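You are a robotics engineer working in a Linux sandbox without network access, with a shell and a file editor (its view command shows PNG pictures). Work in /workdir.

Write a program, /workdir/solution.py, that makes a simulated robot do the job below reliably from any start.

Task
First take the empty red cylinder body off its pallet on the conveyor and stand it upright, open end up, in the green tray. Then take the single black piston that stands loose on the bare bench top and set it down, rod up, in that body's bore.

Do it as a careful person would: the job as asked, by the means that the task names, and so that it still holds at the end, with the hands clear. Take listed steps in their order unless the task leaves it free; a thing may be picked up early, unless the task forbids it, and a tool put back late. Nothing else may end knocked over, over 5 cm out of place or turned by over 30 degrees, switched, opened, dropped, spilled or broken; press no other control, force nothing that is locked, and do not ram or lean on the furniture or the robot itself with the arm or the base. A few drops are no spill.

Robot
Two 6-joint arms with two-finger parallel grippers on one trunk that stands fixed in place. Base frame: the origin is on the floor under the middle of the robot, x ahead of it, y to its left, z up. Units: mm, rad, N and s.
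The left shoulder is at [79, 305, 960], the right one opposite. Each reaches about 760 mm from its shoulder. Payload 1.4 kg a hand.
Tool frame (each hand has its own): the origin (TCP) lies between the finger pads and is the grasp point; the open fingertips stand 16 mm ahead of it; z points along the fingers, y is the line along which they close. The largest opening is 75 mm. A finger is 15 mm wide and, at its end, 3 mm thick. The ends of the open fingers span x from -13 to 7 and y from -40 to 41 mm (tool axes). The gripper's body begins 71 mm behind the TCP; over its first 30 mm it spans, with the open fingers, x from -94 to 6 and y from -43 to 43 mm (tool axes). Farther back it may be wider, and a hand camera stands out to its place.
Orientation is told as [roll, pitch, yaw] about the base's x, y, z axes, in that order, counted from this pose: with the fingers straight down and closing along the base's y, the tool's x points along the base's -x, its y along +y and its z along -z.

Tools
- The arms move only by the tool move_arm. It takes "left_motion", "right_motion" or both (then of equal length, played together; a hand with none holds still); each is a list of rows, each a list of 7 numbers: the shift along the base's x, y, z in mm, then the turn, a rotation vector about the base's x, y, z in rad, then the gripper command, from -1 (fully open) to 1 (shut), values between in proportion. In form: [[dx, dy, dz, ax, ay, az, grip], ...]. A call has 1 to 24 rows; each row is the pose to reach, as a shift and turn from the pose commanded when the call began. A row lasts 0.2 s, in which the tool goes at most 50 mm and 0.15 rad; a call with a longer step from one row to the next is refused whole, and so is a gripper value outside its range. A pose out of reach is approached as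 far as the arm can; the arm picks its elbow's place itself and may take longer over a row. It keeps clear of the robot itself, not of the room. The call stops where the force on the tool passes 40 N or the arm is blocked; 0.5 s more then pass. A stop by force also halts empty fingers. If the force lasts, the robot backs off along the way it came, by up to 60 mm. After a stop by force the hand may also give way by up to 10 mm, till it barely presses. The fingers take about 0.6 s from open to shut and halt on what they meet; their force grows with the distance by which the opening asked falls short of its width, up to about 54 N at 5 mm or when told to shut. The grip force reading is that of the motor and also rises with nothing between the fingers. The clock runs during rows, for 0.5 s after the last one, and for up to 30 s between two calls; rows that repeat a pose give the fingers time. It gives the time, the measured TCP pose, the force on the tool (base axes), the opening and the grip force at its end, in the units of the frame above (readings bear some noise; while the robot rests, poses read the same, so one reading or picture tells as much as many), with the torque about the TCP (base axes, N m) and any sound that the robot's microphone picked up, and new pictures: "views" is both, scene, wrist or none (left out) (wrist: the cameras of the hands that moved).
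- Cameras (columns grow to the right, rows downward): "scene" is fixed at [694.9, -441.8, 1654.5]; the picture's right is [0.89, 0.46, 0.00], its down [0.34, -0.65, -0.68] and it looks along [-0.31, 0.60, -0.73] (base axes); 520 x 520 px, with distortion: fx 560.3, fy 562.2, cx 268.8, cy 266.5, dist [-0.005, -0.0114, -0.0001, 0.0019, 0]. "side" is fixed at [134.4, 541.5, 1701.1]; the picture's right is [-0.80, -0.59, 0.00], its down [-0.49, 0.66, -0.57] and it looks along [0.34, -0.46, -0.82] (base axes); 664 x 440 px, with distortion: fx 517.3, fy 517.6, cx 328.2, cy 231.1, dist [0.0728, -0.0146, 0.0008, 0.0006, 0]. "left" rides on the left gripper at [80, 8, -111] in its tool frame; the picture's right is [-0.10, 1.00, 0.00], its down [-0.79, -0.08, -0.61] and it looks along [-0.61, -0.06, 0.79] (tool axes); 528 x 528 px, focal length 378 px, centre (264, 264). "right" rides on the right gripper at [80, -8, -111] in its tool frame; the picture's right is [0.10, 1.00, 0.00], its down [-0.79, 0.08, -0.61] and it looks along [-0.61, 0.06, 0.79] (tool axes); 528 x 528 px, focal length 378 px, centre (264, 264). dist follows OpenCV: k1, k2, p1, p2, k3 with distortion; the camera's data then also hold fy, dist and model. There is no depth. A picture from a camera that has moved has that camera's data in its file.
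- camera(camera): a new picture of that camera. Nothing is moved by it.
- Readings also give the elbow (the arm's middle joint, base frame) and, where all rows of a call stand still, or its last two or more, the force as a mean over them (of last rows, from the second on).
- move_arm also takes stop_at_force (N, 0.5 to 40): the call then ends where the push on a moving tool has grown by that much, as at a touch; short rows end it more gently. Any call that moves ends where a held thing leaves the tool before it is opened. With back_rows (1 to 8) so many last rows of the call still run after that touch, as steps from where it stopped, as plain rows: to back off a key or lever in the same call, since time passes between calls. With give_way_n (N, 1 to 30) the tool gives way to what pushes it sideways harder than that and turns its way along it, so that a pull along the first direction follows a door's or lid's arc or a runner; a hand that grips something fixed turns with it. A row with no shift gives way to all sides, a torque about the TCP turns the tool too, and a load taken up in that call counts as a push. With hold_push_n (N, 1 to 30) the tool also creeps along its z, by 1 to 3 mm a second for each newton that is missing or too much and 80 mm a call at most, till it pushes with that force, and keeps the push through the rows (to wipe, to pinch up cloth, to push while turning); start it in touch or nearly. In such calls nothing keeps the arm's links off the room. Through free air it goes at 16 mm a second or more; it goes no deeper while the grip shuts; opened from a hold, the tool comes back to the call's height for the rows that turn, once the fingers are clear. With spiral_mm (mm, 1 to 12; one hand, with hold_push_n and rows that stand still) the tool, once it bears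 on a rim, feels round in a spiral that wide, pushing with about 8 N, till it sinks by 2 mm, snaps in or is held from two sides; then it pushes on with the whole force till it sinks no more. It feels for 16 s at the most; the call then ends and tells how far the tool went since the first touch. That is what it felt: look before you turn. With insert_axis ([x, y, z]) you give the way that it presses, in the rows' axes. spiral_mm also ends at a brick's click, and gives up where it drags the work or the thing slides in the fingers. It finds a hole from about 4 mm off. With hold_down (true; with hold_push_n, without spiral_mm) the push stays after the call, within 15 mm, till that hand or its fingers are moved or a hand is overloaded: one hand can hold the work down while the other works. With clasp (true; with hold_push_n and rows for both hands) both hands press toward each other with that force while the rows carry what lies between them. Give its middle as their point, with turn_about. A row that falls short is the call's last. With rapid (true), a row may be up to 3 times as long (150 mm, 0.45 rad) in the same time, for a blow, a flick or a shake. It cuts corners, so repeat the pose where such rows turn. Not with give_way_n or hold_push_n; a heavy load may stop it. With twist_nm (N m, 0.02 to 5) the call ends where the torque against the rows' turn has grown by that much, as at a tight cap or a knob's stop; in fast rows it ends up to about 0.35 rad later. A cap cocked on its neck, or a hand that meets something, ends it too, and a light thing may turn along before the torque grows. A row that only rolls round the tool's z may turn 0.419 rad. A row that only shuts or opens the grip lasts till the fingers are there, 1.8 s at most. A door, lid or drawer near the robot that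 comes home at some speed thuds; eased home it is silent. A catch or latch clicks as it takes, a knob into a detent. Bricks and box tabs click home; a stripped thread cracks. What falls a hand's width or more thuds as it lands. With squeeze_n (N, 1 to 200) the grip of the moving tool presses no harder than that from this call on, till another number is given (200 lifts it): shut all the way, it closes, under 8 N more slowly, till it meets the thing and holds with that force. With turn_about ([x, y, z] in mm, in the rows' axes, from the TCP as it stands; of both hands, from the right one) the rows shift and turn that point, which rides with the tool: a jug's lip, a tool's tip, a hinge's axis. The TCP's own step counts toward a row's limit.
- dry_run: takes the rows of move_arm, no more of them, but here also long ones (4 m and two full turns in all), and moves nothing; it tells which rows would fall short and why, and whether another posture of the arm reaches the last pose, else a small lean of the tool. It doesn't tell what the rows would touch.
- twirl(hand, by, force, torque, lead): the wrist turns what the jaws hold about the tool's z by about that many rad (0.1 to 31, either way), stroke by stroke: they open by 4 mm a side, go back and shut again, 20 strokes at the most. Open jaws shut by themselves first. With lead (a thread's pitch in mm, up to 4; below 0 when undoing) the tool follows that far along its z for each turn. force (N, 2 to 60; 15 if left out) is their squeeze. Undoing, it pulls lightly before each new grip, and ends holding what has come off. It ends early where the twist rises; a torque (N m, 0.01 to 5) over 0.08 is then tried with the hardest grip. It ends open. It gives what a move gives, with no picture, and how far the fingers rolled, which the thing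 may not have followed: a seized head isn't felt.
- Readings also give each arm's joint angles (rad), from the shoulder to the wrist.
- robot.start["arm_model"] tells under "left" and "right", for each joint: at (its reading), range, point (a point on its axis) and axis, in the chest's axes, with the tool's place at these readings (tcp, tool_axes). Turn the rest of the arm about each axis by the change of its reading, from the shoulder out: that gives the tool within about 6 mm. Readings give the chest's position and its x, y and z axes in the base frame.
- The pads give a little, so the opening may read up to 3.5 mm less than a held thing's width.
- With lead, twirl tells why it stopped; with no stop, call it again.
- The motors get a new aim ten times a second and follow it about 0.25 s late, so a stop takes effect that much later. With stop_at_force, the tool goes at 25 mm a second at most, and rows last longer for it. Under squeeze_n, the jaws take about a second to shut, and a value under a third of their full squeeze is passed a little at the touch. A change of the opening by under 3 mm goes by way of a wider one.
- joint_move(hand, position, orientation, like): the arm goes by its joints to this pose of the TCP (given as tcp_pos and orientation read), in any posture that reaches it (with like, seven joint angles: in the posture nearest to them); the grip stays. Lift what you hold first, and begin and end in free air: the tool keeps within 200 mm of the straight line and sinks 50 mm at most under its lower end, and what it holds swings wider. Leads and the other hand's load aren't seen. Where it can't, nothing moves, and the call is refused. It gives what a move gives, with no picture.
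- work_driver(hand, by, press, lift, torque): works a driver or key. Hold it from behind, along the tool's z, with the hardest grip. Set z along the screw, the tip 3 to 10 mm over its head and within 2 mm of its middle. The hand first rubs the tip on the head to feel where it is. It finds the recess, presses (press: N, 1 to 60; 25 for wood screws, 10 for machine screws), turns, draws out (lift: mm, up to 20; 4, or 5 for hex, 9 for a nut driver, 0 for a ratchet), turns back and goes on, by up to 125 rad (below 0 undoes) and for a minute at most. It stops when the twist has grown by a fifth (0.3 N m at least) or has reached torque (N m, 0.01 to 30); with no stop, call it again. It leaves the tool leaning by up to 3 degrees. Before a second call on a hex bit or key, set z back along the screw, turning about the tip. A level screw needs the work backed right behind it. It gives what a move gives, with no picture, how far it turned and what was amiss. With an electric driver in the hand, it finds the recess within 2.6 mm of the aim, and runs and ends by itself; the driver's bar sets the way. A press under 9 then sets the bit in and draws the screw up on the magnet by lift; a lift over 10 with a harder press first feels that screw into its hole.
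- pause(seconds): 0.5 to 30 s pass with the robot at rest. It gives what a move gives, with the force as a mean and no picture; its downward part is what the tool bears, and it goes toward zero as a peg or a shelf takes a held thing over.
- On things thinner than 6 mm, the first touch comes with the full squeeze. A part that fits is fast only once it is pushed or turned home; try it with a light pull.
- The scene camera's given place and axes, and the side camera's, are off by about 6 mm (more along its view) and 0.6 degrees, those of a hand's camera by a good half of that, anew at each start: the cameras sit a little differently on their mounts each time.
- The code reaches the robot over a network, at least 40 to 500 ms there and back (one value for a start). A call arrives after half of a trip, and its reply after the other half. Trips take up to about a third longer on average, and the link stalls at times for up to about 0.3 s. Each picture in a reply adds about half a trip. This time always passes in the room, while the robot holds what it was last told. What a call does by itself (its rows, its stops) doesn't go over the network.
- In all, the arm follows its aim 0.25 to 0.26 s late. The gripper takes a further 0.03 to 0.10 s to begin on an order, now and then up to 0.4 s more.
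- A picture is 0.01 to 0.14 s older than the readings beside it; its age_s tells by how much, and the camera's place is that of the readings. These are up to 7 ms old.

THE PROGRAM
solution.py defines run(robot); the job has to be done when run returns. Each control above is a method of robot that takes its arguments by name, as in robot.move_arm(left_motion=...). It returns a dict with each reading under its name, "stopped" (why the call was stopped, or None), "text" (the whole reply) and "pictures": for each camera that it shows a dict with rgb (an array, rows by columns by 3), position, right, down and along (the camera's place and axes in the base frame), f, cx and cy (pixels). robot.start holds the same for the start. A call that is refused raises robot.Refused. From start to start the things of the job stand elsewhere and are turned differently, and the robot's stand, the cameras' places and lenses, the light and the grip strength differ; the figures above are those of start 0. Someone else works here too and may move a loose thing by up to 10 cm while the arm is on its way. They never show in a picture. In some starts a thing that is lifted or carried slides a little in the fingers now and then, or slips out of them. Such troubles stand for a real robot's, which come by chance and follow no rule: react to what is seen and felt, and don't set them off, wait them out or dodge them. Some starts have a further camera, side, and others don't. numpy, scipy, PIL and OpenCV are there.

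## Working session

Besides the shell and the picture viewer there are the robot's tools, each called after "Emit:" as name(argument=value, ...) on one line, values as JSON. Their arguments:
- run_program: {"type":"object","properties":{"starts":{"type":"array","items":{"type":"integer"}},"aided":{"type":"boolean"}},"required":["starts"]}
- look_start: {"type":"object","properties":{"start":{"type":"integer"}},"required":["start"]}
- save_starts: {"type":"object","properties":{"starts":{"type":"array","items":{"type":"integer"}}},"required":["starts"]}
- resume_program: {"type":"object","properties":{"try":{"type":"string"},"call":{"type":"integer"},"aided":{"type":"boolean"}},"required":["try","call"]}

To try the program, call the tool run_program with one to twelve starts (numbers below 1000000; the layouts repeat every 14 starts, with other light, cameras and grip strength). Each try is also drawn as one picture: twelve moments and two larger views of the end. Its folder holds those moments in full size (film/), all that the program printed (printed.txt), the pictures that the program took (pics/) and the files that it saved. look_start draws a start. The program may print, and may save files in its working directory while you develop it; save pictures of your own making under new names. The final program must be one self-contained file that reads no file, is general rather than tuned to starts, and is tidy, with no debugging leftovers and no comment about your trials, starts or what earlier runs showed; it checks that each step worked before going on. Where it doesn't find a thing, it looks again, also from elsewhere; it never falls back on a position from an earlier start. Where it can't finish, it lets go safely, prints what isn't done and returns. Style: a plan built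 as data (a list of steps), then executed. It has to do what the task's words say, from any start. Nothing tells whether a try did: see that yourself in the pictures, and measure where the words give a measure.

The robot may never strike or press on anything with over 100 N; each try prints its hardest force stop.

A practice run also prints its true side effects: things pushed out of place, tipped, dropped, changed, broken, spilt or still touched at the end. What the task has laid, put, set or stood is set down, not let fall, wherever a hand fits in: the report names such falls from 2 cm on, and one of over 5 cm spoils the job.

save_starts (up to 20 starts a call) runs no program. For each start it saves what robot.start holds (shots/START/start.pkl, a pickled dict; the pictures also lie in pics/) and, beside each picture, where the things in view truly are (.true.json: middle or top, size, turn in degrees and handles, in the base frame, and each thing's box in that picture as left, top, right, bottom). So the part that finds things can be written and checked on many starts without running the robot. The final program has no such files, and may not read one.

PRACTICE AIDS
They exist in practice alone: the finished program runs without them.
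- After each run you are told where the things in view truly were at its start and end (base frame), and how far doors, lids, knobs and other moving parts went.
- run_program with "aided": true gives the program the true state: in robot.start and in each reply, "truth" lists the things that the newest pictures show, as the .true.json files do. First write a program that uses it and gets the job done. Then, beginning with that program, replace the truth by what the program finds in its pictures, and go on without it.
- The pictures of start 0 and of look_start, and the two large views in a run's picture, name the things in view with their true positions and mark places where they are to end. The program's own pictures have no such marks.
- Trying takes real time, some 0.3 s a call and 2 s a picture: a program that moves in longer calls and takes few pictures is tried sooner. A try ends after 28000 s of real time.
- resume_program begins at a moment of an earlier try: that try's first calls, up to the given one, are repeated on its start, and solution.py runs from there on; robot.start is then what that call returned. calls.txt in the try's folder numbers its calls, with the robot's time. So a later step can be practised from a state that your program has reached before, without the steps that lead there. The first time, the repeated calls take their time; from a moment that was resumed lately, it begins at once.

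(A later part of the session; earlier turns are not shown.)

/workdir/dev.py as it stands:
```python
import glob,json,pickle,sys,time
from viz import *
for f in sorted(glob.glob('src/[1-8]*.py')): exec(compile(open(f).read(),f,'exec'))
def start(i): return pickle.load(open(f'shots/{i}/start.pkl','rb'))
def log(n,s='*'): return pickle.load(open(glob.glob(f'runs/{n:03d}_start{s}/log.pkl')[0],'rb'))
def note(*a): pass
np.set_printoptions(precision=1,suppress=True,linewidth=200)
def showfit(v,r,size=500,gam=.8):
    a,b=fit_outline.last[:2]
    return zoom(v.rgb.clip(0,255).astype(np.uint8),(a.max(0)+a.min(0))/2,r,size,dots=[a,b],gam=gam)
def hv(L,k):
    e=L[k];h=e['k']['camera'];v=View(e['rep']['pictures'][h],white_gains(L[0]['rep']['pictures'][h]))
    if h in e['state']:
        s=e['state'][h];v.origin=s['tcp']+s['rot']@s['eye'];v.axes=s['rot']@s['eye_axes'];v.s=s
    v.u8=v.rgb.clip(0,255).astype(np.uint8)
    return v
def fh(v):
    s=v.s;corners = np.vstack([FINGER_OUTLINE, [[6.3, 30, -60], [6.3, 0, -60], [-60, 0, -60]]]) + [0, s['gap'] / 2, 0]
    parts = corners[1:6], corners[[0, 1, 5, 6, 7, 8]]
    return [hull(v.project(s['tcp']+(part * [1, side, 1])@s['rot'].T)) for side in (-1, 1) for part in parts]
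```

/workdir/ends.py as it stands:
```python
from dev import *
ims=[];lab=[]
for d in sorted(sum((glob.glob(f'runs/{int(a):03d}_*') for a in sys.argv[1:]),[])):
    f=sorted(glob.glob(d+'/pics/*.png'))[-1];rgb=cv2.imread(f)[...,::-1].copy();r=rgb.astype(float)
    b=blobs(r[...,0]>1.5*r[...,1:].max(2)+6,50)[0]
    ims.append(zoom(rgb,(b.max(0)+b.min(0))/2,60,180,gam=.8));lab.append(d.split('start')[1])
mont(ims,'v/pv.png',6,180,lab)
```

View /workdir/v/pv.png

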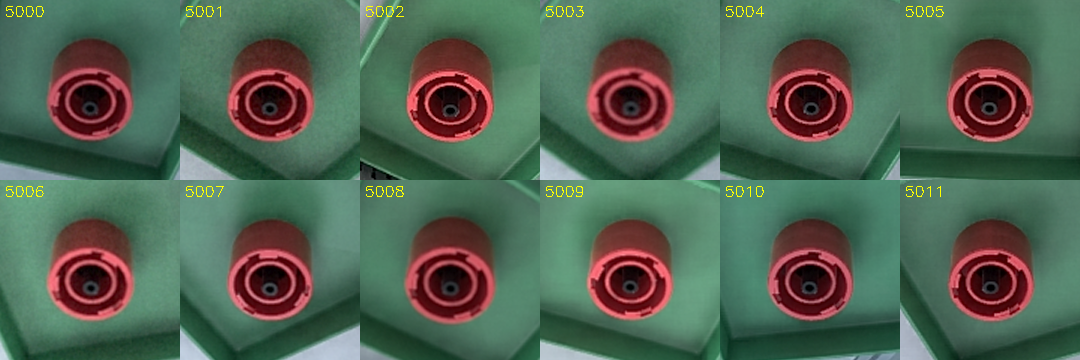

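Emit:
run_program(starts=[140000,250013,333333,421777,500501,612345,700007,765432,808080,912121,987654,77777])

```text
start 140000: the program ran to its end; ended at 93 s after 67 calls; force stops 0; side effects: none; picture: runs/020_start140000/film.png
truly, at the start (base frame, mm): wide-bore cylinder body middle [539.0, 282.0, 972.0], turned 55.0 degrees; good tray top [521.0, -29.0, 793.0], turned -17.0 degrees; wide piston middle [668.0, -56.0, 801.0], turned -121.0 degrees; pallet body bore top [539.0, 282.0, 962.0], turned -45.0 degrees; workpiece pallet middle [555.0, 343.0, 947.0], turned -45.0 degrees; parts tray middle [521.0, -29.0, 802.0], turned -17.0 degrees; workpiece pallet middle [677.0, 465.0, 947.0], turned -45.0 degrees
truly, at the end (base frame, mm): wide-bore cylinder body middle [518.0, -30.0, 806.0], turned 22.0 degrees; good tray top [521.0, -29.0, 793.0], turned -17.0 degrees; wide piston middle [518.0, -30.0, 808.0], turned -107.0 degrees; pallet body bore top [518.0, -30.0, 797.0], turned -78.0 degrees; workpiece pallet middle [555.0, 343.0, 947.0], turned -45.0 degrees; workpiece pallet middle [677.0, 465.0, 947.0], turned -45.0 degrees
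truly, parts that move: spring shuttle slides from 0 (shut) to 69 (open) mm: 0 at the start, 0 to 0 on the way, 0 at the end
Done.

start 250013: the program ran to its end; ended at 94 s after 63 calls; force stops 0; side effects: none; picture: runs/020_start250013/film.png
truly, at the start (base frame, mm): wide-bore cylinder body middle [681.0, 68.0, 972.0], turned 10.0 degrees; good tray top [362.0, -166.0, 793.0], turned -106.0 degrees; wide piston middle [440.0, -295.0, 801.0], turned 5.0 degrees; pallet body bore top [681.0, 68.0, 962.0], turned -90.0 degrees; parts tray middle [362.0, -166.0, 802.0], turned -106.0 degrees; fallen cylinder cap middle [716.0, -362.0, 795.0], turned -70.0 degrees; workpiece pallet middle [734.0, 100.0, 947.0], turned -90.0 degrees
truly, at the end (base frame, mm): wide-bore cylinder body middle [372.0, -175.0, 806.0], turned -22.0 degrees; good tray top [362.0, -166.0, 793.0], turned -106.0 degrees; wide piston middle [372.0, -175.0, 808.0], turned 71.0 degrees; pallet body bore top [372.0, -175.0, 797.0], turned -122.0 degrees; parts tray middle [362.0, -166.0, 802.0], turned -106.0 degrees
truly, parts that move: right clamp knob turns from 0 (shut) to 90 (open) degrees: 0 at the start, 0 to 0 on the way, 0 at the end
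Done.

start 333333: the program ran to its end; ended at 91 s after 62 calls; force stops 0; side effects: none; picture: runs/020_start333333/film.png
truly, at the start (base frame, mm): wide-bore cylinder body middle [539.0, 282.0, 972.0], turned 55.0 degrees; good tray top [503.0, -105.0, 793.0], turned -65.0 degrees; wide piston middle [674.0, -202.0, 801.0], turned 103.0 degrees; pallet body bore top [539.0, 282.0, 962.0], turned -45.0 degrees; parts tray middle [503.0, -105.0, 802.0], turned -65.0 degrees; workpiece pallet middle [555.0, 343.0, 947.0], turned -45.0 degrees; workpiece pallet middle [677.0, 465.0, 947.0], turned -45.0 degrees
truly, at the end (base frame, mm): wide-bore cylinder body middle [506.0, -97.0, 806.0], turned 16.0 degrees; good tray top [503.0, -105.0, 793.0], turned -65.0 degrees; wide piston middle [506.0, -97.0, 808.0], turned 126.0 degrees; pallet body bore top [506.0, -97.0, 797.0], turned -84.0 degrees; workpiece pallet middle [555.0, 343.0, 947.0], turned -45.0 degrees; workpiece pallet middle [677.0, 465.0, 947.0], turned -45.0 degrees; parts tray middle [503.0, -105.0, 802.0], turned -65.0 degrees
truly, parts that move: right clamp knob turns from 0 (shut) to 90 (open) degrees: 0 at the start, 0 to 0 on the way, 0 at the end
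Done.

start 421777: the program ran to its end; ended at 119 s after 62 calls; force stops 0; side effects: none; picture: runs/020_start421777/film.png
truly, at the start (base frame, mm): wide-bore cylinder body middle [681.0, 118.0, 972.0], turned 10.0 degrees; good tray top [358.0, -130.0, 793.0], turned 57.0 degrees; wide piston middle [382.0, -238.0, 801.0], turned -6.0 degrees; pallet body bore top [681.0, 118.0, 962.0], turned -90.0 degrees; parts tray middle [358.0, -130.0, 802.0], turned 57.0 degrees; fallen cylinder cap middle [716.0, -312.0, 795.0], turned -70.0 degrees
truly, at the end (base frame, mm): wide-bore cylinder body middle [359.0, -138.0, 806.0], turned -30.0 degrees; good tray top [359.0, -131.0, 793.0], turned 57.0 degrees; wide piston middle [358.0, -138.0, 808.0], turned 12.0 degrees; pallet body bore top [359.0, -138.0, 797.0], turned -130.0 degrees; parts tray middle [359.0, -131.0, 802.0], turned 57.0 degrees
truly, parts that move: right clamp knob turns from 0 (shut) to 90 (open) degrees: 0 at the start, 0 to 0 on the way, 0 at the end
Done.

start 500501: the program ran to its end; ended at 118 s after 60 calls; force stops 0; side effects: none; picture: runs/020_start500501/film.png
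truly, at the start (base frame, mm): wide-bore cylinder body middle [681.0, 68.0, 972.0], turned 10.0 degrees; good tray top [362.0, -166.0, 793.0], turned -106.0 degrees; wide piston middle [440.0, -295.0, 801.0], turned 5.0 degrees; pallet body bore top [681.0, 68.0, 962.0], turned -90.0 degrees; parts tray middle [362.0, -166.0, 802.0], turned -106.0 degrees; fallen cylinder cap middle [716.0, -362.0, 795.0], turned -70.0 degrees; workpiece pallet middle [734.0, 100.0, 947.0], turned -90.0 degrees
truly, at the end (base frame, mm): wide-bore cylinder body middle [374.0, -181.0, 806.0], turned -26.0 degrees; good tray top [362.0, -166.0, 793.0], turned -106.0 degrees; wide piston middle [374.0, -181.0, 808.0], turned 49.0 degrees; pallet body bore top [374.0, -181.0, 797.0], turned -126.0 degrees; parts tray middle [362.0, -166.0, 802.0], turned -106.0 degrees
Done.

start 612345: the program ran to its end; ended at 108 s after 77 calls; force stops 0; side effects: none; picture: runs/020_start612345/film.png
truly, at the start (base frame, mm): wide-bore cylinder body middle [681.0, 118.0, 972.0], turned 10.0 degrees; good tray top [358.0, -130.0, 793.0], turned 57.0 degrees; wide piston middle [382.0, -238.0, 801.0], turned -6.0 degrees; pallet body bore top [681.0, 118.0, 962.0], turned -90.0 degrees; parts tray middle [358.0, -130.0, 802.0], turned 57.0 degrees; fallen cylinder cap middle [716.0, -312.0, 795.0], turned -70.0 degrees
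truly, at the end (base frame, mm): wide-bore cylinder body middle [366.0, -132.0, 806.0], turned -27.0 degrees; good tray top [359.0, -131.0, 793.0], turned 57.0 degrees; wide piston middle [366.0, -132.0, 808.0], turned 22.0 degrees; pallet body bore top [366.0, -132.0, 797.0], turned -127.0 degrees; parts tray middle [359.0, -131.0, 802.0], turned 57.0 degrees
Could not take the piston: the piston is no longer where it was.
Done.

start 700007: the program ran to its end; ended at 100 s after 66 calls; force stops 0; side effects: none; picture: runs/020_start700007/film.png
truly, at the start (base frame, mm): wide-bore cylinder body middle [539.0, 282.0, 972.0], turned 55.0 degrees; good tray top [503.0, -105.0, 793.0], turned -65.0 degrees; wide piston middle [674.0, -202.0, 801.0], turned 103.0 degrees; pallet body bore top [539.0, 282.0, 962.0], turned -45.0 degrees; parts tray middle [503.0, -105.0, 802.0], turned -65.0 degrees; workpiece pallet middle [555.0, 343.0, 947.0], turned -45.0 degrees; workpiece pallet middle [677.0, 465.0, 947.0], turned -45.0 degrees
truly, at the end (base frame, mm): wide-bore cylinder body middle [503.0, -103.0, 806.0], turned 13.0 degrees; good tray top [503.0, -105.0, 793.0], turned -65.0 degrees; wide piston middle [503.0, -102.0, 808.0], turned 120.0 degrees; pallet body bore top [503.0, -103.0, 797.0], turned -87.0 degrees; workpiece pallet middle [555.0, 343.0, 947.0], turned -45.0 degrees; workpiece pallet middle [677.0, 465.0, 947.0], turned -45.0 degrees; parts tray middle [503.0, -105.0, 802.0], turned -65.0 degrees
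truly, parts that move: left clamp knob turns from 0 (shut) to 90 (open) degrees: 0 at the start, 0 to 0 on the way, 0 at the end; spring shuttle slides from 0 (shut) to 69 (open) mm: 0 at the start, 0 to 0 on the way, 0 at the end
Done.

start 765432: the program ran to its end; ended at 106 s after 74 calls; force stops 0; side effects: none; picture: runs/020_start765432/film.png
truly, at the start (base frame, mm): wide-bore cylinder body middle [681.0, 168.0, 972.0], turned 10.0 degrees; good tray top [444.0, -69.0, 793.0], turned 96.0 degrees; wide piston middle [479.0, -162.0, 801.0], turned 99.0 degrees; pallet body bore top [681.0, 168.0, 962.0], turned -90.0 degrees; parts tray middle [444.0, -69.0, 802.0], turned 96.0 degrees; fallen cylinder cap middle [716.0, -262.0, 795.0], turned -70.0 degrees; workpiece pallet middle [734.0, 200.0, 947.0], turned -90.0 degrees; cap feed button middle [590.0, -695.0, 840.0], slid to -0.0 (shut 0.0, open 4.0)
truly, at the end (base frame, mm): wide-bore cylinder body middle [447.0, -71.0, 806.0], turned -25.0 degrees; good tray top [444.0, -69.0, 793.0], turned 96.0 degrees; wide piston middle [447.0, -72.0, 808.0], turned 106.0 degrees; pallet body bore top [447.0, -71.0, 797.0], turned -125.0 degrees; parts tray middle [444.0, -69.0, 802.0], turned 96.0 degrees
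truly, parts that move: cap feed button slides from 0 (shut) to 4 (open) mm: -0 at the start, -0 to -0 on the way, -0 at the end; right clamp knob turns from 0 (shut) to 90 (open) degrees: 0 at the start, 0 to 0 on the way, 0 at the end; spring shuttle slides from 0 (shut) to 69 (open) mm: 0 at the start, 0 to 0 on the way, 0 at the end
Could not take the piston: the piston is no longer where it was.
Done.

start 808080: the program ran to its end; ended at 92 s after 68 calls; force stops 0; side effects: none; picture: runs/020_start808080/film.png
truly, at the start (base frame, mm): wide-bore cylinder body middle [539.0, 282.0, 972.0], turned 55.0 degrees; good tray top [521.0, -29.0, 793.0], turned -17.0 degrees; wide piston middle [668.0, -56.0, 801.0], turned -121.0 degrees; pallet body bore top [539.0, 282.0, 962.0], turned -45.0 degrees; workpiece pallet middle [555.0, 343.0, 947.0], turned -45.0 degrees; parts tray middle [521.0, -29.0, 802.0], turned -17.0 degrees; workpiece pallet middle [677.0, 465.0, 947.0], turned -45.0 degrees
truly, at the end (base frame, mm): wide-bore cylinder body middle [512.0, -32.0, 806.0], turned 21.0 degrees; good tray top [521.0, -29.0, 793.0], turned -17.0 degrees; wide piston middle [512.0, -33.0, 808.0], turned -109.0 degrees; pallet body bore top [512.0, -32.0, 797.0], turned -79.0 degrees; workpiece pallet middle [555.0, 343.0, 947.0], turned -45.0 degrees; workpiece pallet middle [677.0, 465.0, 947.0], turned -45.0 degrees
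truly, parts that move: right clamp knob turns from 0 (shut) to 90 (open) degrees: 0 at the start, 0 to 0 on the way, 0 at the end; spring shuttle slides from 0 (shut) to 69 (open) mm: 0 at the start, 0 to 0 on the way, 0 at the end
Done.

start 912121: the program ran to its end; ended at 105 s after 64 calls; force stops 0; side effects: none; picture: runs/020_start912121/film.png
truly, at the start (base frame, mm): wide-bore cylinder body middle [539.0, 282.0, 972.0], turned 55.0 degrees; good tray top [503.0, -105.0, 793.0], turned -65.0 degrees; wide piston middle [674.0, -202.0, 801.0], turned 103.0 degrees; pallet body bore top [539.0, 282.0, 962.0], turned -45.0 degrees; parts tray middle [503.0, -105.0, 802.0], turned -65.0 degrees; workpiece pallet middle [555.0, 343.0, 947.0], turned -45.0 degrees; workpiece pallet middle [677.0, 465.0, 947.0], turned -45.0 degrees
truly, at the end (base frame, mm): wide-bore cylinder body middle [504.0, -104.0, 806.0], turned 14.0 degrees; good tray top [503.0, -105.0, 793.0], turned -65.0 degrees; wide piston middle [505.0, -104.0, 808.0], turned 127.0 degrees; pallet body bore top [504.0, -104.0, 797.0], turned -86.0 degrees; workpiece pallet middle [555.0, 343.0, 947.0], turned -45.0 degrees; workpiece pallet middle [677.0, 465.0, 947.0], turned -45.0 degrees; parts tray middle [503.0, -105.0, 802.0], turned -65.0 degrees
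Done.

start 987654: the program ran to its end; ended at 110 s after 61 calls; force stops 0; side effects: none; picture: runs/020_start987654/film.png
truly, at the start (base frame, mm): wide-bore cylinder body middle [681.0, 168.0, 972.0], turned 10.0 degrees; good tray top [444.0, -69.0, 793.0], turned 96.0 degrees; wide piston middle [479.0, -162.0, 801.0], turned 99.0 degrees; pallet body bore top [681.0, 168.0, 962.0], turned -90.0 degrees; parts tray middle [444.0, -69.0, 802.0], turned 96.0 degrees; fallen cylinder cap middle [716.0, -262.0, 795.0], turned -70.0 degrees; workpiece pallet middle [734.0, 200.0, 947.0], turned -90.0 degrees; cap feed button middle [590.0, -695.0, 840.0], slid to -0.0 (shut 0.0, open 4.0)
truly, at the end (base frame, mm): wide-bore cylinder body middle [450.0, -76.0, 806.0], turned -19.0 degrees; good tray top [444.0, -69.0, 793.0], turned 96.0 degrees; wide piston middle [449.0, -76.0, 808.0], turned 107.0 degrees; pallet body bore top [450.0, -76.0, 797.0], turned -119.0 degrees; parts tray middle [444.0, -69.0, 802.0], turned 96.0 degrees
truly, parts that move: cap feed button slides from 0 (shut) to 4 (open) mm: -0 at the start, -0 to -0 on the way, -0 at the end; left clamp knob turns from 0 (shut) to 90 (open) degrees: 0 at the start, 0 to 0 on the way, 0 at the end; right clamp knob turns from 0 (shut) to 90 (open) degrees: 0 at the start, 0 to 0 on the way, 0 at the end
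Done.

start 77777: the program ran to its end; ended at 92 s after 61 calls; force stops 0; side effects: none; picture: runs/020_start77777/film.png
truly, at the start (base frame, mm): wide-bore cylinder body middle [539.0, 282.0, 972.0], turned 55.0 degrees; good tray top [503.0, -105.0, 793.0], turned -65.0 degrees; wide piston middle [674.0, -202.0, 801.0], turned 103.0 degrees; pallet body bore top [539.0, 282.0, 962.0], turned -45.0 degrees; parts tray middle [503.0, -105.0, 802.0], turned -65.0 degrees; workpiece pallet middle [555.0, 343.0, 947.0], turned -45.0 degrees; workpiece pallet middle [677.0, 465.0, 947.0], turned -45.0 degrees
truly, at the end (base frame, mm): wide-bore cylinder body middle [502.0, -103.0, 806.0], turned 10.0 degrees; good tray top [503.0, -105.0, 793.0], turned -65.0 degrees; wide piston middle [502.0, -102.0, 808.0], turned 117.0 degrees; pallet body bore top [502.0, -103.0, 797.0], turned -90.0 degrees; workpiece pallet middle [555.0, 343.0, 947.0], turned -45.0 degrees; workpiece pallet middle [677.0, 465.0, 947.0], turned -45.0 degrees; parts tray middle [503.0, -105.0, 802.0], turned -65.0 degrees
truly, parts that move: left clamp knob turns from 0 (shut) to 90 (open) degrees: 0 at the start, 0 to 0 on the way, 0 at the end; right clamp knob turns from 0 (shut) to 90 (open) degrees: 0 at the start, 0 to 0 on the way, 0 at the end; spring shuttle slides from 0 (shut) to 69 (open) mm: 0 at the start, 0 to 0 on the way, 0 at the end
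Done.
```

```bash
cd /workdir && python3 ends.py 20; md5sum solution.py; grep -n "#" solution.py | cut -c1-130; grep -n "^import\|^from\|print(" solution.py; grep -ci "truth\|pickle\|open(" solution.py
```

```text
f7e922237a95ee57b0d288b8112fae6a  solution.py
36:# ---- Pictures and edges ----
97:# A model's curve in the picture: an edge of `image`, or a bright line `ridge` px wide; `seen` masks its points.
153:# ---- The parts' shapes, and how to find them ----
156:RIM_RADIUS, TUBE_RADIUS, TUBE_HEIGHT = 19.5, 11.1, 22.0  # the tube is the bore's wall
162:# The middle of a thing's underside, its axes as columns, and how well the picture bears it out (0 to 1).
439:# ---- The arms ----
445:JOINTS = [0, 1, 3, 4, 5, 6]  # of the seven readings, those that move
704:# ---- What is known of the workplace ----
719:        self.ceiling = self.hands[0].chain.points[1, 2] + 80.0  # the height for crossing the conveyor
838:# ---- The steps ----
840:# How each part is held: the tool's point that goes to its axis, how high up, and the fingers' gaps
841:# on the approach, while closing, when holding it and while opening.
1023:    # The fingertips stay above the bore, where they would wedge as they open.
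1074:# ---- The plan ----
1076:# Each step brings its thing to a stage.
7:from collections import namedtuple
8:from functools import partial
10:import cv2
11:import numpy as np
12:from scipy import ndimage
13:from scipy.optimize import least_squares
14:from scipy.spatial.transform import Rotation
1098:        print(f"Could not {goal}: {trouble}.")
1116:        print("Not done: " + "; ".join(step.goal for step in due) + ".")
1118:        print("Done.")
0
```

View /workdir/v/pv.png

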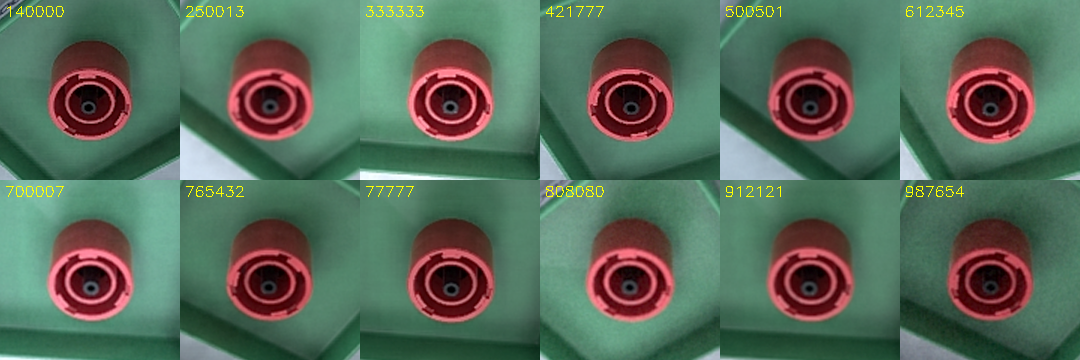

